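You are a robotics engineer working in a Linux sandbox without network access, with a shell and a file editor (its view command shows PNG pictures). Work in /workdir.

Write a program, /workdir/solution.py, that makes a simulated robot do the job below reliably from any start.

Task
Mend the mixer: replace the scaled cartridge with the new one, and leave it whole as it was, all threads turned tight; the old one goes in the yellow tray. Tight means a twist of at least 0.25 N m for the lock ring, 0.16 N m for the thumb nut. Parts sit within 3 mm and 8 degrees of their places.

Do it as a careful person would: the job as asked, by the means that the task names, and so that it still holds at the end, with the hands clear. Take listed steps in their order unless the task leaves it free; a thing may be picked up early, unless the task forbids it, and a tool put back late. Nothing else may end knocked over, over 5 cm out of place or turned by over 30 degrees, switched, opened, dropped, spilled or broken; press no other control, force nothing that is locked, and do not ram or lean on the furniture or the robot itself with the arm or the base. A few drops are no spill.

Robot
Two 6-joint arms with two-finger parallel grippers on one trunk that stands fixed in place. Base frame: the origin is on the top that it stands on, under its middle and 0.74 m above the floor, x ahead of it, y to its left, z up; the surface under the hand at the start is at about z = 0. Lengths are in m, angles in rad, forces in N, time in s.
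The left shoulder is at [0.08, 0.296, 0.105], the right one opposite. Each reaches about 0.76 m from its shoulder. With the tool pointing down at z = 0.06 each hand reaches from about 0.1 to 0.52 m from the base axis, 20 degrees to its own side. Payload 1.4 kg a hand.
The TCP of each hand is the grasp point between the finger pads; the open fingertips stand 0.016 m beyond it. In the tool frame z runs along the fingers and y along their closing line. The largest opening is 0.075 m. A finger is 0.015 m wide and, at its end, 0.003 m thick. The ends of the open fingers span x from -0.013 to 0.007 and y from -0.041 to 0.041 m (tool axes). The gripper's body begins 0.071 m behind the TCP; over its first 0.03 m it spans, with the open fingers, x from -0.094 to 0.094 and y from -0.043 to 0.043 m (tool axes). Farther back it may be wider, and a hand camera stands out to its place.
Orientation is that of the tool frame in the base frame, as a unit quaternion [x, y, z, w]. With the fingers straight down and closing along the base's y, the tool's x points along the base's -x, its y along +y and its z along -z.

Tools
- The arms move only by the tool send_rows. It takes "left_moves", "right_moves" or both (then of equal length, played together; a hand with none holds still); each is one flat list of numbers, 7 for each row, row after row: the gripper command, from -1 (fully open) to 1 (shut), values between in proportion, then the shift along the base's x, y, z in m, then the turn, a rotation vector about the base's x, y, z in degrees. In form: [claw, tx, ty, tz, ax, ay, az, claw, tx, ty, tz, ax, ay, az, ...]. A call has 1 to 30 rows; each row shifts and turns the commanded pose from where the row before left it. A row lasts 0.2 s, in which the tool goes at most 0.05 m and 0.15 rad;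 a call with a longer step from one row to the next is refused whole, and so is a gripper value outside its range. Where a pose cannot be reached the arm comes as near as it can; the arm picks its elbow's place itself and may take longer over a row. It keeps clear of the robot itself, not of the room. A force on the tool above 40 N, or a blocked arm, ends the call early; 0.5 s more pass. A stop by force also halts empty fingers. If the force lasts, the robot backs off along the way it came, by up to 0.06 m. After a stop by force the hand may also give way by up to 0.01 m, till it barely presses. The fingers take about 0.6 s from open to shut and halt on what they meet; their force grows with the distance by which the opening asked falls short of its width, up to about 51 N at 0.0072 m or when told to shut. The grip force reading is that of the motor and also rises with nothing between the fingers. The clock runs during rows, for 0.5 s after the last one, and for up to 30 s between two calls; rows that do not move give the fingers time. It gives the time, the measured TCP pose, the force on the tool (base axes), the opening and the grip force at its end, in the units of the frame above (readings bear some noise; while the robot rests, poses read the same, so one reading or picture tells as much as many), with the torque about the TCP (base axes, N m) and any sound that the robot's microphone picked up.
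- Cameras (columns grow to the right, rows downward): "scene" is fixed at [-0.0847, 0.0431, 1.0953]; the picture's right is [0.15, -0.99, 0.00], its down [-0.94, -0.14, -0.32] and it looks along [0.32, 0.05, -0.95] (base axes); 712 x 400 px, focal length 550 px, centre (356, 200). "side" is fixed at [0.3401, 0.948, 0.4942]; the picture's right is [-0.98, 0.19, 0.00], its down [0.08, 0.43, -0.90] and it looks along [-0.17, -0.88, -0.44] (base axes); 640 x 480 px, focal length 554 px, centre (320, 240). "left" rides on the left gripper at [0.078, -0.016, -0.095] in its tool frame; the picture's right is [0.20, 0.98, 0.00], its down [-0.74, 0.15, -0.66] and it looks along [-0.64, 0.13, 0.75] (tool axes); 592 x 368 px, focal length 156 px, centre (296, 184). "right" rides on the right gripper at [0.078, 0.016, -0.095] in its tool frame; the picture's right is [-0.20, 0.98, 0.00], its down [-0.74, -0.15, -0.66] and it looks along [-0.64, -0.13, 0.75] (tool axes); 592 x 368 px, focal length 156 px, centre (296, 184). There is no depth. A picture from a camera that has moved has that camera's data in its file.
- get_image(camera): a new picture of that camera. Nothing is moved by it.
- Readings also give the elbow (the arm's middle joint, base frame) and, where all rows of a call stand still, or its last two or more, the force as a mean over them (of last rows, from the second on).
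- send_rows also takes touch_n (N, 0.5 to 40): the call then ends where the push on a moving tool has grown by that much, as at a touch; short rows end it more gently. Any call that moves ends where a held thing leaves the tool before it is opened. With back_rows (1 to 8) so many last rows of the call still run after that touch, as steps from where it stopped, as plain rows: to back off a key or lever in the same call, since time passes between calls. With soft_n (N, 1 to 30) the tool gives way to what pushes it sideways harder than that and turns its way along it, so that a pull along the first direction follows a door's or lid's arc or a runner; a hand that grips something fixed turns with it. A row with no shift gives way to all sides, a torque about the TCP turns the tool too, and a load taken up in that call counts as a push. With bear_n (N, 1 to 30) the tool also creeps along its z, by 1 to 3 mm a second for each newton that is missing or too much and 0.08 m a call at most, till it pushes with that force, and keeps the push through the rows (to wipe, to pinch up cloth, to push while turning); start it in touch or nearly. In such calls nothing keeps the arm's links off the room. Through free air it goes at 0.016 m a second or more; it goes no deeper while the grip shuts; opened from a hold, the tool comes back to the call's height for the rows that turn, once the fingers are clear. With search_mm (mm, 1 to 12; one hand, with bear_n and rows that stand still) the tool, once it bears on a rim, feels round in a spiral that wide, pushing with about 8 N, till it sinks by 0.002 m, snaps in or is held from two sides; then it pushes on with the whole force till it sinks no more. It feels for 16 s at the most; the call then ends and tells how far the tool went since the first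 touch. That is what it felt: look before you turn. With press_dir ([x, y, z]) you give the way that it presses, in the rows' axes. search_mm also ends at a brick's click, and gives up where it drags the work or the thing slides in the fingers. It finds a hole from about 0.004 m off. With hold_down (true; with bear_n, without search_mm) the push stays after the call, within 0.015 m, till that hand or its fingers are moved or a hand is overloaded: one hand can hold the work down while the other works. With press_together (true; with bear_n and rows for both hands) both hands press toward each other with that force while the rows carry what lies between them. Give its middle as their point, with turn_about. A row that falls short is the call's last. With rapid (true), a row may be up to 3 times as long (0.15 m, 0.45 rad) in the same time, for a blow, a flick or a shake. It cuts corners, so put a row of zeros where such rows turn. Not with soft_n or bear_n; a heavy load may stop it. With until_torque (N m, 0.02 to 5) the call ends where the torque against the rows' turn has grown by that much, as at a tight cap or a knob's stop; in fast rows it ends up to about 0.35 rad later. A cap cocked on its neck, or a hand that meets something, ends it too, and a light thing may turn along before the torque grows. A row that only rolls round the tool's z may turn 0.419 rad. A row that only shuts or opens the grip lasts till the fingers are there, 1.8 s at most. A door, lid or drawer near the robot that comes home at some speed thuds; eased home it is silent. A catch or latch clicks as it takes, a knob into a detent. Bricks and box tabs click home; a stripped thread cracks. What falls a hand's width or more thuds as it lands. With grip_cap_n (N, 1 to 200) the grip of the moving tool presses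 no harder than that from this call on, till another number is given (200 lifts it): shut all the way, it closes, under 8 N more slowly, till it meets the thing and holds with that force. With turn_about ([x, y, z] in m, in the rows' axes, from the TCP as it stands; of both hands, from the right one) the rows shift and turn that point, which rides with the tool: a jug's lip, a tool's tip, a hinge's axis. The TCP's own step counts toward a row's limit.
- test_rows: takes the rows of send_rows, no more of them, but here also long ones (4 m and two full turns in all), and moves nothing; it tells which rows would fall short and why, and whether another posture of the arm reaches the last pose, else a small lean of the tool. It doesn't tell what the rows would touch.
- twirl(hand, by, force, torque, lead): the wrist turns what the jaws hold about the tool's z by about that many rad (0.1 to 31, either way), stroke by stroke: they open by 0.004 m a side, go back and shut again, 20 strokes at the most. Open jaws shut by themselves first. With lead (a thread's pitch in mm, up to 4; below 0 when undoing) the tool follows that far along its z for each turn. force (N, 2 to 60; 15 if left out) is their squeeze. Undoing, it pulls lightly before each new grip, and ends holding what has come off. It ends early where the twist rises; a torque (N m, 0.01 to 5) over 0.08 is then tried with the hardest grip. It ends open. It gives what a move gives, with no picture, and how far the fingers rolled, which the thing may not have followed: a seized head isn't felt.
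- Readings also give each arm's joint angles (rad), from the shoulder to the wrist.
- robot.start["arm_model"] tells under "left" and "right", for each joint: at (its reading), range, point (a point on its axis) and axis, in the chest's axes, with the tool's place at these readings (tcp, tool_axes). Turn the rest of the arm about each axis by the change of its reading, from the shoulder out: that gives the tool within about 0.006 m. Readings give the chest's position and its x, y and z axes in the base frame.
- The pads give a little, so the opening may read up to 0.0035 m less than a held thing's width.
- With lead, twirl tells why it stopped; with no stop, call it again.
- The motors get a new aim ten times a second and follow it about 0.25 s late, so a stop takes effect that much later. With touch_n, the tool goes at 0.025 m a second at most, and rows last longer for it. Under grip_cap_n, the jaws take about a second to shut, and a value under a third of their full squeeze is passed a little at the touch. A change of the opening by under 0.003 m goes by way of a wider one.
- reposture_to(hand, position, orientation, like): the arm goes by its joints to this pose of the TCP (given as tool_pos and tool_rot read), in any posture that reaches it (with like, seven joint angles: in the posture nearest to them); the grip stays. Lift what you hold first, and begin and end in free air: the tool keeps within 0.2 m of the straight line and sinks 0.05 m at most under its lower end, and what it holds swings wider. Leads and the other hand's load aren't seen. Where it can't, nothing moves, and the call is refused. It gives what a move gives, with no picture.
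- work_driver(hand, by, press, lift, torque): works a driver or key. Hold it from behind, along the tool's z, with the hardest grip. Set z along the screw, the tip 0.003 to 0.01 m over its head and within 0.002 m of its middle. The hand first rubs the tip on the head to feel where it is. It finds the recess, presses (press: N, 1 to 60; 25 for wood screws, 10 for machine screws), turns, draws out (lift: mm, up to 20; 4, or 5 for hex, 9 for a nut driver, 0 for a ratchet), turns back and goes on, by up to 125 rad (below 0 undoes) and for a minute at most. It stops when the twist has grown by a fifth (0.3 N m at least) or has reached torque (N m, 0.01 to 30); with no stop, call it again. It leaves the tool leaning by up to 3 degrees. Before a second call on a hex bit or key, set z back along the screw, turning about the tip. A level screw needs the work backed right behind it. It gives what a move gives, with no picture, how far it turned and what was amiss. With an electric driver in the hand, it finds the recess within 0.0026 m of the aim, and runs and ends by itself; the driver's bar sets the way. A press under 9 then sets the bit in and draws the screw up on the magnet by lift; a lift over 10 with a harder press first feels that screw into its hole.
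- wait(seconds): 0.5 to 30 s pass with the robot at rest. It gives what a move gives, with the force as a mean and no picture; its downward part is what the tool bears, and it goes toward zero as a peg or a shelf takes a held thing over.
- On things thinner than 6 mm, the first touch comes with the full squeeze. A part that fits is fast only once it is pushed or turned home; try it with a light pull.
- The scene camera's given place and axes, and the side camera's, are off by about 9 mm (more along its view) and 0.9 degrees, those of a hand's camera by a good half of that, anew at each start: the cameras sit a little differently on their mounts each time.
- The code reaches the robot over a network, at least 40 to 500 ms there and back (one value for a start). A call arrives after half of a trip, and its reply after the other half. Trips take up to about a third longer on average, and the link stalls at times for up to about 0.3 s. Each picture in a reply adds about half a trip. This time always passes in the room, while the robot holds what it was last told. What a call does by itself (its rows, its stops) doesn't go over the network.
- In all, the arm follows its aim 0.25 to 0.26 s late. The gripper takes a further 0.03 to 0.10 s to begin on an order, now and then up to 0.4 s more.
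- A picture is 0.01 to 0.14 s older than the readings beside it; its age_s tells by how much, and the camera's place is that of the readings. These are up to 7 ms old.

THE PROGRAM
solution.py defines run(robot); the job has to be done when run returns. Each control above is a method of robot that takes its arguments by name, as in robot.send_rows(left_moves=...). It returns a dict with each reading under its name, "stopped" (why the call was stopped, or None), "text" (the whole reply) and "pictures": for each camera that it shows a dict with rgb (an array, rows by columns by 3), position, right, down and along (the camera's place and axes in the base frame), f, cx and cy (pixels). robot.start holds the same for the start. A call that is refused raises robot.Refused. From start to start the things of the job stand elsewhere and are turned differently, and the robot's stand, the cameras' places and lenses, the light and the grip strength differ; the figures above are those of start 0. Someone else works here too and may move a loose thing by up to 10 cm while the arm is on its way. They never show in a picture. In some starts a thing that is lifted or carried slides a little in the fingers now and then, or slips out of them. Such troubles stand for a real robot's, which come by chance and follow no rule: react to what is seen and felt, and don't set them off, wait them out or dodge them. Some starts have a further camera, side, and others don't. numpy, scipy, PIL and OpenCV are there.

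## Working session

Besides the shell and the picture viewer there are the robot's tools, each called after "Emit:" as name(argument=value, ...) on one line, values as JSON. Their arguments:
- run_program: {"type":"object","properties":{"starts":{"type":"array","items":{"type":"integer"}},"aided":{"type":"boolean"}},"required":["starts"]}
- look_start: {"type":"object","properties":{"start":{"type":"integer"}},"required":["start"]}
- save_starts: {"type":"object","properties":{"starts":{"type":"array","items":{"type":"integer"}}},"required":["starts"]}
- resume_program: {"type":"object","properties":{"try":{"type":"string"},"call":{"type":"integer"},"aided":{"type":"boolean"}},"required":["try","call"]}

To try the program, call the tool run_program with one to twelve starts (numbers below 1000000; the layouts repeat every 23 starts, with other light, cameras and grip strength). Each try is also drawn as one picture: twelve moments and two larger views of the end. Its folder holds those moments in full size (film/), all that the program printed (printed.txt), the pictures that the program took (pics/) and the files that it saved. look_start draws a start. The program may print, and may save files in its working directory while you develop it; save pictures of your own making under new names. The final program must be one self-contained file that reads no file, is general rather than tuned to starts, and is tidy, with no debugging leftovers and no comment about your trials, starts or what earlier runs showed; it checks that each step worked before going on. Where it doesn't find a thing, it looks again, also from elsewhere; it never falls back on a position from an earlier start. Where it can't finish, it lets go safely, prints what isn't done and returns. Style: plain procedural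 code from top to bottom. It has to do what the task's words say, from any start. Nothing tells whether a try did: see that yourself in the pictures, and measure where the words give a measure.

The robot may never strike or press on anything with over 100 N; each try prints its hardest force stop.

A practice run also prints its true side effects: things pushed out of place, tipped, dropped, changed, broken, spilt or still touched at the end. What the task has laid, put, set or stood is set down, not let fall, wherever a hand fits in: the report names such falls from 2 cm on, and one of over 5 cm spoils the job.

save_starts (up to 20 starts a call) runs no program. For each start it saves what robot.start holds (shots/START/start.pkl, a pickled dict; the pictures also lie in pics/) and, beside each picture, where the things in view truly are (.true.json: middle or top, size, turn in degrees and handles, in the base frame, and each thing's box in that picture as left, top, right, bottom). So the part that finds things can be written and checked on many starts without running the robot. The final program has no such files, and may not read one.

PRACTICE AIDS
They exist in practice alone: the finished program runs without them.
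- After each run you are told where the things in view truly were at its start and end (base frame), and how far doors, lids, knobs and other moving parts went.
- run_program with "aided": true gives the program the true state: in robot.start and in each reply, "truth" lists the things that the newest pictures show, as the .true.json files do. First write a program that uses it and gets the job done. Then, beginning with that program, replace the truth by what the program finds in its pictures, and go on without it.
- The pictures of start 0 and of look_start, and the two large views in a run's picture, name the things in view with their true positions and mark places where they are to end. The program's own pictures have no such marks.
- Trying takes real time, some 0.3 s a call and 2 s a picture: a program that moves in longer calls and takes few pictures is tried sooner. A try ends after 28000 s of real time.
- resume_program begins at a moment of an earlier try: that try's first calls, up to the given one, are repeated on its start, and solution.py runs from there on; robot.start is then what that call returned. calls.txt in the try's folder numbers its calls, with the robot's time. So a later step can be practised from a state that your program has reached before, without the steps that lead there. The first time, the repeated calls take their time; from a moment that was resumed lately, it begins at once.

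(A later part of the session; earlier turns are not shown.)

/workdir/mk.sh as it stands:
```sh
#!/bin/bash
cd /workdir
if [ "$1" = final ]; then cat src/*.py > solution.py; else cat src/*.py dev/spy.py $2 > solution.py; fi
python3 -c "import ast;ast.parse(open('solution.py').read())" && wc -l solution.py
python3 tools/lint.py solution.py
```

```bash
cd /workdir && cat src/4_job.py
```

```text
# ---------------------------------------------------------------- holding parts

# Where parts are kept, and where they are gripped anew, as distances and azimuths from the arm's foot.
STORE = list(product(np.arange(.33, .455, .01), deg(np.arange(68, 101, 2))))
BENCH = list(product(np.arange(.25, .295, .01), deg(np.arange(76, 97, 2))))


def close_on(part, squeeze=FULL_GRIP, wider=.003):
    grip(0, squeeze)
    return -.003 < opening() - part.form.width < wider


def hold(part, position, axes):
    """Note that the fingers have a part that has this pose."""
    p, r = hand()
    if not part.form.keyed:
        axes = spin(heading(r))
    now.held = SimpleNamespace(part=part, width=opening(), position=r.T @ (position - p) * [1, 0, 1],
                               axes=r.T @ axes, turn=wrap(heading(r) - heading(axes)))
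    part.place, now.missed = None, []


def holding(position, axes):
    """The pose of the hand that gives the held part this pose."""
    r = axes @ now.held.axes.T
    return position - r @ now.held.position, r


def held_pose():
    p, r = hand()
    return p + r @ now.held.position, r @ now.held.axes


def let_go(gap):
    now.held = None
    relax()
    grip(gap)
    rise()


def set_down(position, axes, move=travel):
    """Lower the held part until it stands, and leave it there."""
    part, (p, r) = now.held.part, holding(position, axes)
    move(p + UP * .014, r)
    if not press_down(p, r):
        raise Stuck(f"there is nothing to set the {part.name} on")
    position, axes = held_pose()
    part.place = position, axes if part.form.keyed else np.eye(3)
    let_go(part.form.gap)


def park(area=STORE, yaw=0):
    """Set the held part on a free spot, turned as nearly as can be by `yaw` from the line to the arm."""
    form = now.held.part.form
    yaw = (np.clip(wrap(yaw + now.held.turn), -deg(100), deg(100)) if form.keyed else 0) - now.held.turn
    spot = free_spot(np.vstack(form.solid) @ spin(yaw).T, area)
    set_down(*resting(form, spot, azimuth_of(spot) + yaw))


def feel_table(fit, position, axes):
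    """Touch the table beside a part. That tells its height, which pictures confuse with its distance."""
    if press_down(position, axes):
        relax()
        p, r = hand()
        height = (np.vstack(fingers(opening())) @ r.T + p)[:, 2].min() - .0015
        gain = fit.covariance[2] / (fit.covariance[2, 2] + .0004 ** 2)
        fit.x, fit.covariance = fit.x + gain * (height - fit.x[2]), fit.covariance - np.outer(gain, fit.covariance[2])


def take(part, fit):
    """Bring the open fingers around a part, watching it, and lift it. Gives the grip, or None."""
    form, (yaw, lean, gap) = part.form, choose_grip(part)

    def pose(height=0):
        position, axes = resting(form, fit.x[:3], fit.x[3])
        return position + axes @ form.grip + UP * height, axes @ tool_axes(yaw, lean)

    if gap < opening() - .004:
        grip(gap)
    swivel(*pose(top(form.solid) + .015 - form.grip[2]))
    fit = track(fit, look(on_plate())) or fit
    go(*pose(.003), .008)
    if top(form.solid) < .06:
        feel_table(fit, *pose())
    nudge(*pose(), 3)
    between_fingers = track(fit, look(on_plate()))
    adopt(part, between_fingers or fit)
    part.unsure |= not between_fingers
    if not close_on(part):
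        now.missed.append(pose()[1])
        return let_go(gap)
    hold(part, *part.place)
    rise()
    return yaw, lean


def fetch(part):
    """Take an upright part from the table. If it is ill seen or gripped there, it goes by way of the bench."""
    for _ in range(5):
        fit = inspect(part, part.forms[:1])
        chosen = fit and take(part, fit)
        if chosen and awkwardness(part, *chosen) < UNFIT and not part.unsure:
            return
        if chosen:
            park(BENCH, -azimuth_of(mixer()[0]) * (part is NEW))
    raise Mishap(f"the {part.name} cannot be picked up")


# ---------------------------------------------------------------- standing up what has fallen over

ACROSS = deg(-72)                    # from the line to the arm: the heading at which the wrist can swing farthest
SWING = deg([-38, 52])               # the leans between which the hand keeps off the table


def tumble(part):
    """Set the held part down and turn it upright, by a quarter turn with each new grip."""
    form = part.form
    spot = free_spot(np.outer(np.linspace(-.08, .13, 12), spin(ACROSS)[:, 0]), BENCH)
    yaw = azimuth_of(spot) + ACROSS
    first, last = (tool_axes(yaw, lean) for lean in (SWING if abs(now.held.turn) < 1 else SWING[::-1]))
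    axes = spin(yaw - now.held.turn)
    p, r = holding(at_height(spot - axes @ form.grip, 0), axes)
    travel(p + UP * .014, r)
    press_down(p, r)
    now.held, part.place = None, held_pose()
    lift = UP * np.linalg.norm(np.vstack(form.solid) - form.grip, axis=1).max()
    for _ in range(round(form.tilt / deg(90))):
        relax()
        pivot = hand()[0] - hand()[1] @ PAD
        grip(form.width + .009)
        go(pivot + first @ PAD + UP * .005, first)
        nudge(pivot + first @ PAD, first, 2)
        if not close_on(part):
            break
        go(pivot + first @ PAD + lift, first, .01)
        go(pivot + last @ PAD + lift, last)
        press_down(pivot + last @ PAD, last)
    let_go(form.gap)


def lay_flat(part):
    """Set down the handle, held on its edge, so far over that it settles on its underside."""
    spot = free_spot(lathe((.03, 0), (.07, 0)), STORE)
    set_down(spot + UP * .008, spin(azimuth_of(spot)) @ turn([0, -deg(55), 0]) @ spin(deg(90) * part.form.edge))


def stand_up(part):
    """Find a part that may have fallen over, and leave it upright."""
    for _ in range(6):
        fit = inspect(part, part.forms)
        if fit and not part.form.tilt:
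            return
        if fit and take(part, fit):
            (lay_flat if part.form.edge else tumble)(part)
    raise Stuck(f"the {part.name} cannot be stood up")


# ---------------------------------------------------------------- working on the mixer

def centre(pose, tries=3):
    """Bring the hand to the pose that pose() gives, correcting by looks at the plate."""
    for _ in range(tries):
        locate()
        if apart(hand()[0], pose()[0]) < .0007 and abs(hand()[0][2] - pose()[0][2]) < .0015:
            return
        nudge(*pose())


def in_mixer(height, yaw=0):
    base, axes = mixer()
    return base + UP * height, axes @ spin(yaw)


def rest_height(part):
    """The height of a part in the mixer before it is screwed down."""
    return part.seat + (part.thread.length if part.thread else 0)


def handle_turn():
    found, blueness = bearing([(look(), in_mixer(HANDLE.seat - .003)[0])], (DOTS[0] + DOTS[0].mean(0)) / 2)
    return wrap(found - heading(mixer()[1])) if blueness > .04 else 0


def grip_in_place(part, lean=LEAN, loose=False):
    """Grip a part on the mixer; a loose one may sit higher or askew. False if it is not there."""
    def seat():
        position, axes = in_mixer(rest_height(part), yaw)
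        return position, axes @ turn([0, -DROOP * (part is HANDLE), 0])

    def pose(height):
        position, axes = seat()
        return position + axes @ part.form.grip + UP * height, axes @ tool_axes(roll, lean)

    yaw, roll = 0, 0 if part is HANDLE else azimuth_of(mixer()[0]) - heading(mixer()[1])
    grip(FULL_OPENING if loose else part.form.gap)
    travel(*pose(.03))
    locate()
    if part is HANDLE:
        yaw = np.clip(handle_turn(), -1, 1)
        go(*pose(.03))
    go(*pose(0), .008)
    centre(lambda: pose(0), 2)
    if close_on(part, wider=.02 if loose else .003):
        hold(part, *seat())
    return bool(now.held)


def lift_off():
    p, r = hand()
    go(p + UP * .02, r, .004)
    rise()


def comes_off():
    """Pull lightly at what the fingers have; if it stays, ease back."""
    (p, r), width = hand(), opening()
    go(p + UP * .011, r, .006)
    if hand()[0][2] > p[2] + .005 and opening() > width - .003:
        return True
    if opening() > width - .003:
        go(p, r, .006)
    return False


def regrip(part, height, yaw, squeeze):
    """Open, turn the wrist back and grip a threaded part anew. Gives the point to turn about."""
    def point():
        return in_mixer(height)[0] + part.form.grip

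    for _ in range(2):
        follow([part.form.gap] + arc(point(), heading(hand()[1]), yaw))
        centre(lambda: (point(), tool_axes(yaw)), 1)
        if close_on(part, squeeze):
            return point()
    part.place = mixer()
    now.fitted.remove(part)
    raise Mishap(f"the {part.name} is not on its thread")


def unscrew(part):
    thread, middle = part.thread, azimuth_of(mixer()[0])
    first, last = middle - thread.swing, middle + thread.swing
    grip(part.form.gap)
    travel(in_mixer(part.seat + .02)[0] + part.form.grip, tool_axes(middle))
    locate()
    go(in_mixer(part.seat)[0] + part.form.grip, tool_axes(middle), .008)
    for turned in np.arange(0, 2 * thread.angle, 2 * thread.swing):
        height = part.seat + thread.length * min(turned / thread.angle, 1)
        follow(arc(regrip(part, height, first, FULL_GRIP), first, last))
        lift = in_mixer(height)[0] - hand()[0]
        if turned > thread.angle / 2 and comes_off():
            return hold(part, hand()[0] + lift, np.eye(3))
    raise Stuck(f"the {part.name} does not come off")


def take_off(part, lean=LEAN):
    if part.thread:
        unscrew(part)
    elif not grip_in_place(part, lean):
        raise Mishap(f"the {part.name} is not between the fingers")
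    now.fitted.remove(part)
    lift_off()


def finds_slot():
    """Turn the cartridge to and fro under a light push until its lug drops into the slot or is felt in it."""
    position, axes = held_pose()
    for yaw in deg([4, -4, 8, -8, 13, -13, 20, -20]):
        p, r = holding(position - UP * .007, spin(yaw) @ axes)
        go(p, r)
        if held_pose()[0][2] < position[2] - .002:
            return press_down(p, r, p[2] - .012)
        if abs(twist()) > .42:
            return go(*holding(position, axes))
    return False


def takes_thread(part):
    """Give the held part its first turn, and try it with a light pull."""
    held, now.held = now.held, None
    first = heading(hand()[1])
    follow(arc(hand()[0] - UP * .002, first, first - 2 * part.thread.swing))
    relax()
    loose = comes_off()
    now.held = held
    check_hold()
    return not loose


def is_seated(part):
    """Whether the held part, which has come to a stop, is in its place; it is helped over the last bit."""
    def excess():
        return held_pose()[0][2] - rest_height(part)

    if part is NEW and .002 < excess() < .014 and not finds_slot():
        return False
    if excess() < .008:
        press_down(*hand(), hand()[0][2] - .015, .014 if part is DOME else .009)
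    relax()
    if part.thread:
        return excess() < .008 and takes_thread(part)
    return excess() < .0045


def lower_into_place(part):
    """Lower the held part onto its seat, trying a little to each side if it stops short."""
    yaw = 0 if part.form.keyed else azimuth_of(mixer()[0]) - heading(mixer()[1])
    yaw += part.thread.swing if part.thread else 0

    def pose(height):
        position, axes = holding(*in_mixer(height, yaw))
        return position + spin(heading(axes)) @ [*shift, 0], axes

    shift, above = (0, 0), TRAVEL_HEIGHT - part.form.grip[2]
    travel(*pose(above))
    centre(lambda: pose(above - .012), 2)
    for shift in .0016 * np.array([(0, 0), (-1, 0), (1, 0), (0, -1), (0, 0), (0, 1), (-2, 0), (2, 0)]):
        go(*pose(part.entry), .006)
        centre(lambda: pose(part.entry))
        press_down(*pose(part.seat), pose(part.seat - .012)[0][2])
        if is_seated(part):
            return
        p, r = hand()
        go(at_height(p, max(p[2], pose(part.entry)[0][2]) + .006), r, .005)
    raise Mishap(f"the {part.name} does not go into its place")


def screw_down(part):
    """Turn a part down with a light grip that slips when it is snug, then tighten it with a hard one."""
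    thread, middle = part.thread, azimuth_of(mixer()[0])
    first, last = middle + thread.swing, middle - thread.swing
    yaw, turned, idle = last, 2 * thread.swing, []
    while len(idle) < 6 or twist() < np.median(idle) + thread.snug:
        if turned > 1.6 * thread.angle:
            raise Stuck(f"the {part.name} does not come tight")
        if yaw < last + .01:
            yaw = first
            point = regrip(part, part.seat + thread.length * max(1 - turned / thread.angle, 0), yaw, thread.clutch)
        step = min(yaw - last, deg(40))
        follow(arc(point - UP * .001, yaw, yaw - step))
        yaw, turned = yaw - step, turned + step
        idle.append(twist())
    for share in (1, .9, .8):
        relax()
        point = regrip(part, part.seat, middle + deg(25), FULL_GRIP)
        for yaw in np.arange(middle + deg(23), last, -deg(2)):
            follow(through([(point, tool_axes(yaw))]))
            if twist() > np.median(idle) + share * thread.tight:
                return
    raise Stuck(f"the {part.name} does not come tight")


def snap_home():
    """Press on the dome's top if it has not yet snapped on."""
    point, axes = in_mixer(DOME.seat + top(DOME_SHAPE))[0], tool_axes(azimuth_of(mixer()[0]))
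    if "snap" not in now.heard:
        grip(.028)
        travel(point + UP * .012, axes)
        press_down(point, axes, point[2] - .006, .016)
        relax()
        if "snap" not in now.heard and hand()[0][2] > point[2] + .003:
            raise Mishap("the cover dome does not snap on")


# ---------------------------------------------------------------- the job

def remove(part):
    if part in now.fitted:
        take_off(part)
    else:
        fetch(part)
    park()


def discard(part):
    """Take the old cartridge out and stand it in the tray."""
    find_tray()
    now.tray_lean = lean_for_tray()
    if part in now.fitted:
        take_off(part, now.tray_lean)
    else:
        fetch(part)
    for _ in range(4):
        before = now.tray[0]
        axes = spin(azimuth_of(before) - now.held.turn)
        travel(*holding(before + UP * .04, axes))
        if not see_tray():
            find_tray()
        elif apart(now.tray[0], before) < .03:
            return set_down((before + now.tray[0]) / 2 + UP * .004, axes, go)
    raise Mishap("the yellow tray is not where it was seen")


def put_on(part):
    fetch(part)
    now.heard = ""
    lower_into_place(part)
    now.held = None
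    if part is DOME:
        let_go(part.form.gap)
        snap_home()
    now.fitted.append(part)
    if part.thread:
        screw_down(part)
    let_go(part.form.gap)


def straighten(part):
    """Turn the handle back over the spout if tightening the nut has dragged it along."""
    for _ in range(3):
        travel(in_mixer(TRAVEL_HEIGHT)[0] + mixer()[1] @ at_height(part.form.grip, 0), tool_axes(heading(mixer()[1])))
        locate()
        if abs(handle_turn()) < deg(4.5):
            return
        if grip_in_place(part):
            go(*holding(held_pose()[0], spin(heading(mixer()[1]) - heading(held_pose()[1])) @ held_pose()[1]))
        let_go(part.form.gap)
    raise Stuck("the handle does not stay over the spout")


def recover(part):
    """After a mishap, leave the part upright on the table, unless it is still in its place."""
    if not now.held:
        at_mixer = apart(hand()[0], mixer()[0]) < .06
        let_go(FULL_OPENING)
        if part in now.fitted:
            return
        if at_mixer and not part.form.tilt:
            part.place = at_height(hand()[0], 0), np.eye(3)
            if not grip_in_place(part, loose=True):
                let_go(FULL_OPENING)
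    if now.held:
        lift_off()
        park()
    stand_up(part)


def persist(step, part):
    """Do a step, and again after mishaps. False if they do not end."""
    for attempt in range(7):
        try:
            if attempt:
                recover(part)
            step(part)
            return True
        except Mishap as mishap:
            print(f"Mishap: {mishap}.")
    return False


def get_ready(robot):
    vars(now).update(robot=robot, estimate=ESTIMATE_START.copy(), covariance=np.diag(ESTIMATE_SPREAD ** 2),
                     mount=np.zeros(6), claw=-1., squeeze=FULL_GRIP, held=None, heard="", tray=None, tray_lean=LEAN,
                     missed=[], fitted=[OLD, RING, COLLAR, DOME, HANDLE, NUT])
    for part in PARTS:
        part.form, part.place, part.unsure = part.forms[0], None, False
    read_model(robot.start)
    note_reading(robot.start)
    now.aim = now.q


def look_around():
    p, r = hand()
    go(at_height(p, .2), tool_axes(heading(r), deg(20)), .012)
    relax()
    reposture("right", [.2, -.44, .22], tool_axes(deg(-45), deg(20)))
    for azimuth in deg([70, 90, 50]):
        travel(*station(azimuth))
        if calibrate_camera():
            break
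    find_mixer()
    find_tray()
    find(NEW, NEW.forms[:1])


def withdraw():
    """Put down whatever is still held, and move the open hand clear."""
    with suppress(Stuck, now.robot.Refused):
        if now.held:
            park()
    with suppress(Stuck, now.robot.Refused):
        if now.held:
            now.held = None
            press_down(*hand())
        let_go(FULL_OPENING)
        travel(*station(deg(70)))


def run(robot):
    steps = [(remove, part) for part in (NUT, HANDLE, DOME, COLLAR, RING)] + [(discard, OLD)]
    steps += [(put_on, part) for part in (NEW, RING, COLLAR, DOME, HANDLE, NUT)] + [(straighten, HANDLE)]
    get_ready(robot)
    try:
        look_around()
        for step, part in list(steps):
            if persist(step, part):
                steps.remove((step, part))
            elif step is not discard or part in now.fitted or now.held:
                raise Stuck(f"too many mishaps with the {part.name}")
    except (Stuck, robot.Refused) as trouble:
        print(f"Stopped: {trouble}.")
    withdraw()
    undone = ", ".join(f"{step.__name__.replace('_', ' ')} the {part.name}" for step, part in steps)
    print(f"Not done: {undone}." if steps else "The mixer is mended.")
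```

```bash
cd /workdir && sed -n 80,135p src/2_see.py; cat tools/L.py; cat dev/x3.py; cat dev/spy.py; cat tools/sub.py
```

```text
                           slope=deg(slope), edge=edge, oblong=oblong, keyed=keyed or oblong)


def describe(name, seat, entry, colour, forms, mark=None, thread=None):
    """seat: the part's height in the mixer; entry: the height at which it must be well centred;
    colour: what all of it passes for; mark: the colour to look out for."""
    return SimpleNamespace(name=name, seat=seat, entry=entry, colour=colour, forms=forms, mark=mark or colour,
                           thread=thread)


OLD, NEW = (describe(name, .070, .110, "any", [
    form(CARTRIDGE, (0, 0, .046), .0187, .04, faces=[(CARTRIDGE, "any"), (SPINDLE, "yellow")], keyed=True),
    form([BARREL] + NECK + SPINDLE, (0, 0, .022), .035, .06, 90)], mark)
    for name, mark in (("old cartridge", "tan"), ("new cartridge", "blue")))
RING = describe("lock ring", .093, .119, "tan", [
    form(RING_SHAPE, (0, 0, .006), .047, .07, 0, RING_HOLE, [(RING_SHAPE, "yellow")]),
    *(form(RING_SHAPE, (0, 0, .008), .047, .07, tilt, RING_HOLE) for tilt in (90, 180))], "yellow",
    thread=SimpleNamespace(angle=deg(1080), length=.005, swing=deg(80), clutch=22, snug=.14, tight=.48))
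COLLAR = describe("limit collar", .112, .131, "any", [
    form(COLLAR_SHAPE, (0, 0, .003), .0285, .05, 0, COLLAR_HOLE, [(COLLAR_SHAPE, "reddish")]),
    form(COLLAR_SHAPE, (0, 0, .0045), .0285, .05, 90, COLLAR_HOLE)], "red")
DOME = describe("cover dome", .092, .116, "chrome", [
    form(DOME_SHAPE, (0, 0, .006), .0525, .075, 0, DOME_HOLE, [([lathe((.0193, .033))], "chrome")]),
    *(form(DOME_SHAPE, (0, 0, .013), .0525, .075, tilt, DOME_HOLE) for tilt in (90, 116, 180))])
HANDLE = describe("handle", .126, .162, "chrome", [
    form(HANDLE_SHAPE, (-.028, 0, .009), .0215, .045, slope=11, sign=(DOTS[0].mean(0), [0, -1.3, 1]),
         faces=[([lathe((.0162, .0197)), box((-.0787, 0), (-.0104, .0104), (.017, .019))], "chrome"),
                (DOTS[:1], "blue"), (DOTS[1:], "red")]),
    form(HANDLE_SHAPE, (-.032, 0, .015), .0215, .045, 180),
    *(form(HANDLE_SHAPE, (0, .009 * edge, .01), .0195, .04, 90, slope=4, edge=edge) for edge in (1, -1))])
NUT = describe("thumb nut", .146, .162, "chrome", [
    form(NUT_SHAPE, (0, 0, .006), .024, .045, faces=[([lathe((.0122, .0137), (.0107, .016))], "chrome")]),
    form(NUT_SHAPE, (0, 0, .008), .024, .045, 90),
    form(NUT_SHAPE, (0, 0, .008), .024, .045, 180, sign=(UP * .016, [-.5, 0, 0]))],
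    thread=SimpleNamespace(angle=deg(1400), length=.004, swing=deg(55), clutch=28, snug=.1, tight=.35))
PARTS = [OLD, NEW, RING, COLLAR, DOME, HANDLE, NUT]


def mixer(estimate=None):
    x, y, yaw = (now.estimate if estimate is None else estimate)[8:LASTING]
    return np.array([x, y, 0]), spin(yaw)


def on_plate(estimate=None):
    fitted = [piece + UP * part.seat for part in now.fitted for piece in part.form.solid]
    return placed(ON_PLATE + fitted, *mixer(estimate))


def in_hand():
    """All that rides on the hand, in its frame."""
    held = placed(now.held.part.form.solid, now.held.position, now.held.axes) if now.held else []
    return fingers(opening()) + [PALM] + held


# ---------------------------------------------------------------- colours
# Pictures are divided by the table's colour, which takes out exposure and colour cast.
"""exec(open('tools/L.py').read()); L=load('024_start6'); pic=at(L,n) restores state before call n"""
import glob,pickle,copy,sys,os
for _f in sorted(glob.glob('/workdir/src/*.py')):exec(open(_f).read())
np.set_printoptions(precision=4,suppress=True,linewidth=200)
def load(name):
    d=pickle.load(open(f'/workdir/runs/{name}/log.pkl','rb'));d['name']=name
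    d['by']={c['n']:c for c in d['log']};return d
def truth(L,n):
    T={t['name']:t for t in L['start'].get('truth',[])}
    for c in L['log'][:n]:
        for t in c.get('truth',[]):T[t['name']]=t
    return T
def raw(c):return cv2.imdecode(np.frombuffer(c['picture']['rgb'],np.uint8),1)
def picture_of(c):
    p=c['picture'];return SimpleNamespace(rgb=balanced(raw(c)),f=p['f'],centre=np.array([p['cx'],p['cy']])-.5)
def at(L,n,after=False):
    global take_picture
    c=L['by'][n]
    st,parts=copy.deepcopy((L['by'][n+1]['before'] if n+1 in L['by'] else L['end']) if after else c['before'])
    by={p.name:p for p in PARTS}
    if isinstance(parts,dict):
        for name,(k,place) in parts.items():by[name].form,by[name].place=by[name].forms[k],place
        st['fitted']=[by[n_] for n_ in st['fitted']]
        st['held']=st['held'] and SimpleNamespace(**dict(st['held'],part=by[st['held']['part']]))
    else:
        for p in parts:by[p.name].place=p.place;by[p.name].form=by[p.name].forms[0]
        st['fitted']=[by[p.name] for p in st['fitted']]
        if st.get('held'):st['held'].part=by[st['held'].part.name]
        st['tray']=None;st['tray_lean']=LEAN
    vars(now).clear();now.missed=[];vars(now).update(st)
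    rd=[d for d in L['log'][:n-(not after)] if 'left_tool_pos' in d]
    now.reading=rd[-1] if rd else L['start']
    if 'picture' in c:
        pic=picture_of(c);take_picture=lambda:pic;return pic
def pics(L,*words):return [c['n'] for c in L['log'] if 'picture' in c and all(w in c['stack'] for w in words)]
def draw(c,shapes=(),view=None,zoom=2,crop=None,text=''):
    im=cv2.resize(raw(c)[...,::-1],None,fx=zoom,fy=zoom,interpolation=cv2.INTER_CUBIC)
    for k,sh in enumerate(shapes):
        for piece in sh:
            px=(project(view,in_front(view,piece))+.5)*zoom-.5
            if len(px):cv2.polylines(im,[cv2.convexHull(np.round(px*16).astype(np.int32))],True,[(0,0,255),(255,0,255),(0,255,255),(255,255,0)][k%4],1,cv2.LINE_AA,4)
    if crop:x,y,w,h=[int(v*zoom) for v in crop];x=max(0,x);y=max(0,y);im=im[y:y+h,x:x+w]
    im=im.copy();cv2.putText(im,f"{c['n']} {text}",(4,16),0,.5,(255,255,255),1);return im
def mont(ims,cols,path):
    h=max(i.shape[0] for i in ims);w=max(i.shape[1] for i in ims);rows=-(-len(ims)//cols);o=np.zeros((rows*h,cols*w,3),np.uint8)
    for k,i in enumerate(ims):o[k//cols*h:k//cols*h+i.shape[0],k%cols*w:k%cols*w+i.shape[1]]=i
    cv2.imwrite(path,o)
def calls(L,a,b):
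    for c in L['log'][a-1:b]:
        at(L,c['n'],True);T={t['name']:(t.get('centre'),t.get('yaw'),t.get('tilt')) for t in c.get('truth',[])}
        print(c['n'],'/'.join(c['stack'][2:-1])[-50:],c['call'][:4],len(c['kw'].get('left_moves',[]))//7,(hand()[0]*1000).round(1),'w',c.get('left_gripper_width'),c.get('left_gripper_force'),'F',c.get('left_ft_force'),c.get('left_ft_torque'),c.get('stopped') or '',[l for l in c['text'].split('\n') if 'heard' in l],*[T.get(k) for k in WATCH])
WATCH=[]
def mcalls(L,a,b,name):
    """hand/held relative to the mixer axis (world axes), mm"""
    m=np.round([t for t in L['start']['truth'] if t['name']=='cover dome'][0]['centre'],2)*[1,1,0]
    for c in L['log'][a-1:b]:
        at(L,c['n'],True);t=truth(L,c['n'])[name];p=held_pose()[0] if now.held else hand()[0]
        print(c['n'],'/'.join(c['stack'][3:-1])[-34:].ljust(34),'est',((p-mixer()[0])*1000).round(1),'true',((t['centre']-m)*1000).round(),t['yaw'],t['tilt'],'aim-q',((now.aim-now.q)*1000).round().astype(int),'F',c.get('left_ft_force'),c.get('left_ft_torque',[0,0,''])[2],[l for l in c['text'].split('\n') if 'heard' in l] or '')


# ---- experiment: forced slip-outs
import random as _random
_X = dict(left=None, done=set(), step=None)
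_P = .6
_hold0 = hold
def hold(part, *a):
    _hold0(part, *a)
    _X["left"] = None
    if _X["step"] not in _X["done"]:
        _X["done"].add(_X["step"])
        if _X["rng"].random() < _P and _X["step"][0] != "straighten":
            _X["left"] = _X["rng"].randint(5, 26)
_persist0 = persist
def persist(step, part):
    _X["step"] = step.__name__, part.name
    return _persist0(step, part)
_send0 = send
def send(rows, **options):
    if _X["left"] is not None and now.held:
        if _X["left"] < len(rows) - 1:
            k, _X["left"] = _X["left"], None
            claw = 1 - 2 * min(opening() + .009, .075) / .075
            rest = (list(rows[k:k + 2]) + [[0] * 7] * 2)[:3]
            _say("FORCED DROP", now.held.part.name, "row", k)
            print("FORCED", now.robot.n, now.held.part.name, end=" ")
            _send0(list(rows[:k]) + [[claw] + list(r[1:]) for r in rest[:2]] + [[claw] + [0] * 6] + [[1] + [0] * 6] * 3)
            now.aim = now.q
            _say("   at", _rel(), _mm(hand()[0]), opening())
            return False
        _X["left"] -= len(rows) - 1
    return _send0(rows, **options)
_run0 = run
def run(robot):
    _X["rng"] = _random.Random(int(1e6 * sum(robot.start["left_tool_pos"])) + _SEED)
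    _run0(robot)
_SEED = 2

# ---- development logger
import copy, functools, pickle, traceback, time as _time
_LOG, _T, _DEPTH = [], {}, [0]
_NAMES = {"old cartridge": "scaled cartridge", "handle": "mixer handle"}
_CENTRE = {"old cartridge": [-.00135, 0, .043], "new cartridge": [-.00135, 0, .043], "lock ring": [0, 0, .008], "limit collar": [0, 0, .0045],
           "cover dome": [0, 0, .0165], "handle": [-.032, 0, .01], "thumb nut": [0, 0, .008]}
_mm = lambda v: str(np.round(np.array(v, float) * 1000, 1).tolist()).replace(" ", "")
_idx = lambda part: [f is part.form for f in part.forms].index(True)


def _state():
    s = {k: v for k, v in vars(now).items() if k not in ("robot", "reading", "heard", "fitted", "held")}
    s["fitted"] = [p.name for p in now.fitted]
    s["held"] = now.held and dict(vars(now.held), part=now.held.part.name)
    return copy.deepcopy((s, {p.name: (_idx(p), p.place) for p in PARTS}))


def _restore(state):
    s, parts = copy.deepcopy(state)
    by = {p.name: p for p in PARTS}
    for name, (k, place) in parts.items(): by[name].form, by[name].place = by[name].forms[k], place
    s["fitted"] = [by[n] for n in s["fitted"]]
    s["held"] = s["held"] and SimpleNamespace(**dict(s["held"], part=by[s["held"]["part"]]))
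    vars(now).update(s)


class _Spy:
    def __init__(self, robot):
        self._r, self.start, self.Refused, self.n = robot, robot.start, robot.Refused, 0
        for t in robot.start.get("truth", []): _T[t["name"]] = t

    def __getattr__(self, name):
        def call(**kw):
            before = _state()
            stack = [f.name for f in traceback.extract_stack()[:-1] if f.name in globals() and not f.name.startswith("_")]
            try: r = getattr(self._r, name)(**kw)
            except self.Refused as e:
                _say("REFUSED", name, stack[-4:], e); raise
            self.n += 1
            d = {k: v for k, v in r.items() if k != "pictures"}
            d.update(n=self.n, call=name, kw=kw, before=before, stack=stack)
            for cam, p in r.get("pictures", {}).items():
                d["picture"] = {**p, "rgb": cv2.imencode(".png", np.asarray(p["rgb"]))[1].tobytes()}
            _LOG.append(d)
            for t in r.get("truth", []): _T[t["name"]] = dict(t, n=self.n)
            extra = [l for l in r["text"].split("\n") if l and not l.startswith(("stops so far", "t:", "left_", "right_", "chest", "left joints", "right joints"))]
            if name == "send_rows" and (extra or r["stopped"]) or r.get("stopped"): _say("!!", stack[-4:], r["stopped"], str(extra)[:300])
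            return r
        return call


def _say(*a):
    with open("trace.txt", "a") as f:
        print("%4d %s" % (getattr(getattr(now, "robot", None), "n", 0), " " * _DEPTH[0]), *a, file=f)


def _true(part):
    return _T.get(_NAMES.get(part.name, part.name))


def _middle(part, form):
    axes = turn(form.tilt * np.array([form.edge, not form.edge, 0]))
    whole = np.vstack(part.forms[0].solid if form.tilt == 0 or part not in (OLD, NEW) else [BARREL] + NECK + SPINDLE)
    return axes @ _CENTRE[part.name] - UP * (whole @ axes.T)[:, 2].min()


def _err(part, position, axes, form=None):
    t = _true(part)
    if not t: return "-"
    form = form or part.form
    c = position + axes @ _middle(part, form)
    m = _T.get("_m")
    if m is not None and apart(c, mixer()[0]) < .05: c = c - mixer()[0] + m
    return "true-est %s yaw %.0f tilt %s age %d" % (_mm((t["centre"] - c) @ spin(heading(hand()[1]))), np.degrees(wrap(deg(t["yaw"] + 90) - heading(axes))) * form.keyed, t["tilt"], now.robot.n - t.get("n", 0))


def _held():
    return ("HELD " + _err(now.held.part, *held_pose())) if now.held else ""


def _wrap(name, after=None, enter=False):
    f = globals()[name]

    @functools.wraps(f)
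    def _g(*a, **k):
        if enter:
            _say(name, getattr(a[0], "name", "") if a else "", "t=%.0f" % now.reading["t"] if hasattr(now, "reading") else ""); _DEPTH[0] += 1
        try: r = f(*a, **k)
        except Stuck as e:
            if not hasattr(e, "said"): e.said = True; _say("RAISE", type(e).__name__, e)
            raise
        finally: _DEPTH[0] -= enter
        if after: _say(name, after(r, *a))
        return r
    globals()[name] = _g


def _rel():
    return _mm((hand()[0] - mixer()[0]) @ spin(heading(hand()[1])))


def _fit(r):
    if not r: return "none"
    part = next(p for p in PARTS if any(f is r.form for f in p.forms))
    return "%s/%.0f n=%d share %.2f score %.2f x %s size %.3f %s" % (part.name, np.degrees(r.form.tilt), getattr(r, "count", 0), getattr(r, "share", 0), getattr(r, "score", 0), _mm(r.x[:3]), r.x[4], _err(part, *resting(r.form, r.x[:3], r.x[3]), r.form))


def _where(part):
    t = _true(part)
    return "%s %s yaw %s tilt %s age %d" % (part.name, t["centre"], t["yaw"], t["tilt"], now.robot.n - t.get("n", 0)) if t else ""


_F = {}
_fo = fit_outline
def fit_outline(*a):
    _F["f"] = _fo(*a); return _F["f"]
for _n in ("remove", "put_on", "park", "discard", "fetch", "take", "lower_into_place", "screw_down", "find_mixer", "finds_slot", "recover", "stand_up", "tumble", "lay_flat", "straighten", "withdraw"):
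    if _n in globals(): _wrap(_n, enter=True)
_wrap("calibrate_camera", lambda r: "%s %s share %.2f" % (r, _mm(now.mount), _F["f"].share))
_wrap("locate", lambda r, *a: "%s%d %.2f hand %s play %s %s" % ("" if r else "FAILED ", _F["f"].count, _F["f"].share, _rel(), np.round(now.estimate[LASTING:] * 1000).astype(int).tolist(), _held()))
_wrap("find_mixer", lambda r: _mm(now.estimate[:LASTING]))
_wrap("search", lambda r, *a: _fit(r) + ("" if r else " " + _where(a[0])))
_cmp, _SC = compare, []
def compare(*a):
    r = _cmp(*a); _SC.append(r.score); return r
_rec = recognise
def recognise(part, forms, views, near):
    del _SC[:]; r = _rec(part, forms, views, near)
    if len(views) > 1 or len(forms) > 1: _say("recognise", len(views), np.round(_SC, 2).tolist(), _fit(r))
    return r
_wrap("track", lambda r, *a: _fit(r))
_wrap("inspect", lambda r, *a: _fit(r))
_wrap("feel_table", lambda r, fit, *a: "z %.1f lowest %.1f %s" % (1000 * fit.x[2], 1000 * (np.vstack(fingers(opening())) @ hand()[1].T + hand()[0])[:, 2].min(), _fit(fit)))
_wrap("hold", lambda r, *a: "%s %s" % (_mm(now.held.position), _held()))
_wrap("bearing", lambda r, *a: "%.0f blue %.2f true %s" % (np.degrees(r[0]), r[1], [float(np.degrees(wrap(deg(_T[k]["yaw"] + 90))).round()) for k in ("new cartridge", "mixer handle") if k in _T]))
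_wrap("choose_grip", lambda r, part: "%s roll %.0f" % (np.degrees(r[:2]).round().tolist() + [r[2]], np.degrees(wrap(heading(part.place[1]) + r[0] - azimuth_of(part.place[0])))))
_wrap("close_on", lambda r, part, *a: "%s w %.4f f %.0f hand %s" % (r, opening(), now.reading["left_gripper_force"], _rel() if apart(hand()[0], mixer()[0]) < .05 else _mm(hand()[0])))
_wrap("press_down", lambda r, *a: "%s z %.1f F %s %s" % (r, 1000 * held_pose()[0][2] if now.held else 1000 * hand()[0][2], now.reading["left_ft_force"], _held()))
_wrap("comes_off", lambda r: "%s %s" % (r, _where(_T["_last"]) if "_last" in _T else ""))
_wrap("is_seated", lambda r, part: "%s %s" % (r, _where(part)))
_wrap("let_go", lambda r, *a: _where(_T["_last"]) if "_last" in _T else "")
_wrap("free_spot", lambda r, *a: _mm(r))
_wrap("see_tray", lambda r: "%s true %s" % (r and _mm(now.tray[0]), _T.get("scrap tray", {}).get("centre")))
_wrap("screw_down", lambda r, part: "Tz %s" % [d["left_ft_torque"][2] for d in _LOG if d["stack"][-3:-1] == ["screw_down", "follow"] and d["before"][0]["fitted"][-1] == part.name])
_persist = persist
def persist(step, part):
    _T["_last"] = part; return _persist(step, part)
_run = run
def run(robot):
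    spy = _Spy(robot)
    if "thumb nut" in _T: _T["_m"] = at_height(_T["thumb nut"]["centre"], 0).round(2)
    t0 = _time.time()
    try: _run(spy)
    except Exception: print(traceback.format_exc()[-900:])
    finally:
        _say("end t=%.0f real %.0f cpu %.0f est %s" % (now.reading["t"], _time.time() - t0, _time.process_time(), _mm(now.estimate[:LASTING])))
        pickle.dump(dict(start={k: v for k, v in robot.start.items() if k != "pictures"}, log=_LOG, end=_state()), open("log.pkl", "wb"))
def sub(f,a,b):
    f={'1':'src/1_arm.py','2':'src/2_see.py','3':'src/3_find.py','4':'src/4_job.py'}.get(str(f),f)
    s=open('/workdir/'+f).read();assert s.count(a)==1,(f,a,s.count(a));open('/workdir/'+f,'w').write(s.replace(a,b))
```

```bash
cd /workdir && cat tools/s4.py tools/s5.py tools/sc.py tools/rec.py; ls runs | tail -30; df -h /workdir | tail -1
```

```text
"""show whole station pictures: run/start:n ..."""
exec(open('/workdir/tools/L.py').read())
ims=[]
for key in sys.argv[1:]:
    run,n=key.split(':');r,st=run.split('/');L=load(f'{r}_start{st}');at(L,int(n));v=look()
    ims.append(draw(L['by'][int(n)],[fixtures(),loose_things()],v,1,None,key))
mont(ims,3,'/workdir/v/a.png')
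"""why does search fail: run/start:n:PART"""
exec(open('/workdir/tools/L.py').read())
ims=[]
for key in sys.argv[1:]:
    run,n,pn=key.split(':');r,st=run.split('/');L=load(f'{r}_start{st}');at(L,int(n));part=globals()[pn]
    view, known, body = look(), fixtures() + loose_things(part), part.forms[0].solid[:1]
    points = GRID + UP * .8 * top(body)
    barred, view = barred_cells(view, points, known), blinkered(view, known)
    raw_=colour_map(view, part.mark, points)
    own = cv2.morphologyEx(np.float32((raw_ > .6) & ~barred), cv2.MORPH_CLOSE, disc(8))
    doubt = distances(part.place[0]) / 4
    other=colour_map(view, "any", points)
    scores = likeness(own, other, body) - doubt
    print(key,part.place[0],[(round(float(s),2),p[:2].round(3).tolist(),round(recognise(part,part.forms[:1],[view],p).score,2)) for s,p,_ in peaks([scores],3)])
    i,j=cells(part.place[0]);im=np.uint8(255*np.dstack([barred,raw_,other]))[i-50:i+50,j-50:j+50]
    ims.append(cv2.resize(im,None,fx=5,fy=5,interpolation=0))
mont(ims,3,'/workdir/v/a.png')
import re,sys,glob,collections
S=collections.defaultdict(list);N=collections.defaultdict(list);R=collections.defaultdict(list)
for f in sorted(sum([glob.glob(f'/workdir/runs/{a}*/trace.txt') for a in sys.argv[1:]],[])):
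    for l in open(f):
        m=re.match(r'\s*(\d+)\s+search (.*?)/\d+ .*score (\S+)',l)
        if m:S[m[2]].append(float(m[3]))
        m=re.match(r'\s*(\d+)\s+search none (\D*)',l)
        if m:N[m[2].strip(' [')].append(f.split('/')[-2][9:]+':'+m[1])
        m=re.match(r'\s*(\d+)\s+recognise [23] \S+.*?\] (.*?)/\d+ .*score (\S+)',l)
        if m:R[m[2]].append(float(m[3]))
for k,v in S.items():print('far ',k,len(v),sorted(v)[:10])
for k,v in R.items():print('near',k,len(v),sorted(v)[:10])
for k,v in N.items():print('none',k,len(v),' '.join(v[:14]))
exec(open('/workdir/tools/L.py').read())
NM={"old cartridge": "scaled cartridge", "handle": "mixer handle"}
for name in sorted(os.path.basename(os.path.dirname(p)) for a in sys.argv[1:] for p in glob.glob(f'/workdir/runs/{a}*/log.pkl')):
    L=load(name);log=L['log'];m=np.round([t for t in L['start']['truth'] if t['name']=='cover dome'][0]['centre'],2)*[1,1,0]
    for i,c in enumerate(log[:-1]):
        if 'recover' in log[i+1]['stack'] and 'recover' not in c['stack'] and c['before'][0]['held']:
            pn=c['before'][0]['held']['part'];k=NM.get(pn,pn);at(L,c['n'],True)
            ts=[(d['n'],t) for d in log[i:i+40] for t in d.get('truth',[]) if t['name']==k]
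            j=i+1
            while j<len(log)-1 and 'recover' in log[j]['stack']:j+=1
            t=ts[0][1] if ts else None;u=ts[min(4,len(ts)-1)][1] if ts else None
            print(name[4:],c['n'],pn,'/'.join(c['stack'][3:-2])[-40:],'hand-mixer',((hand()[0]-mixer()[0])*1000).round().astype(int).tolist(),'lands',u and ((u['centre']-m)*1000).round().astype(int).tolist(),u and u['tilt'],'abs',u and u['centre'],'recover calls',j-i)
040_start3007
040_start3008
040_start3009
040_start3010
040_start3011
040_start3012
041_start2024
041_start2025
041_start2026
041_start2027
041_start2028
041_start2029
041_start2030
041_start2031
041_start2032
041_start2033
041_start2034
041_start3010
042_start2049
042_start2050
042_start2051
042_start2052
042_start2054
042_start2055
042_start2057
042_start2058
042_start2062
042_start2065
042_start2066
042_start2068
/dev/vda        252G   16G   66G  19% /
```

```bash
cd /workdir && ./mk.sh final && cp solution.py final_v43.py && rm -rf src_v43 && cp -r src src_v43
```

```text
1569 solution.py
undefined: [] unused: []
```

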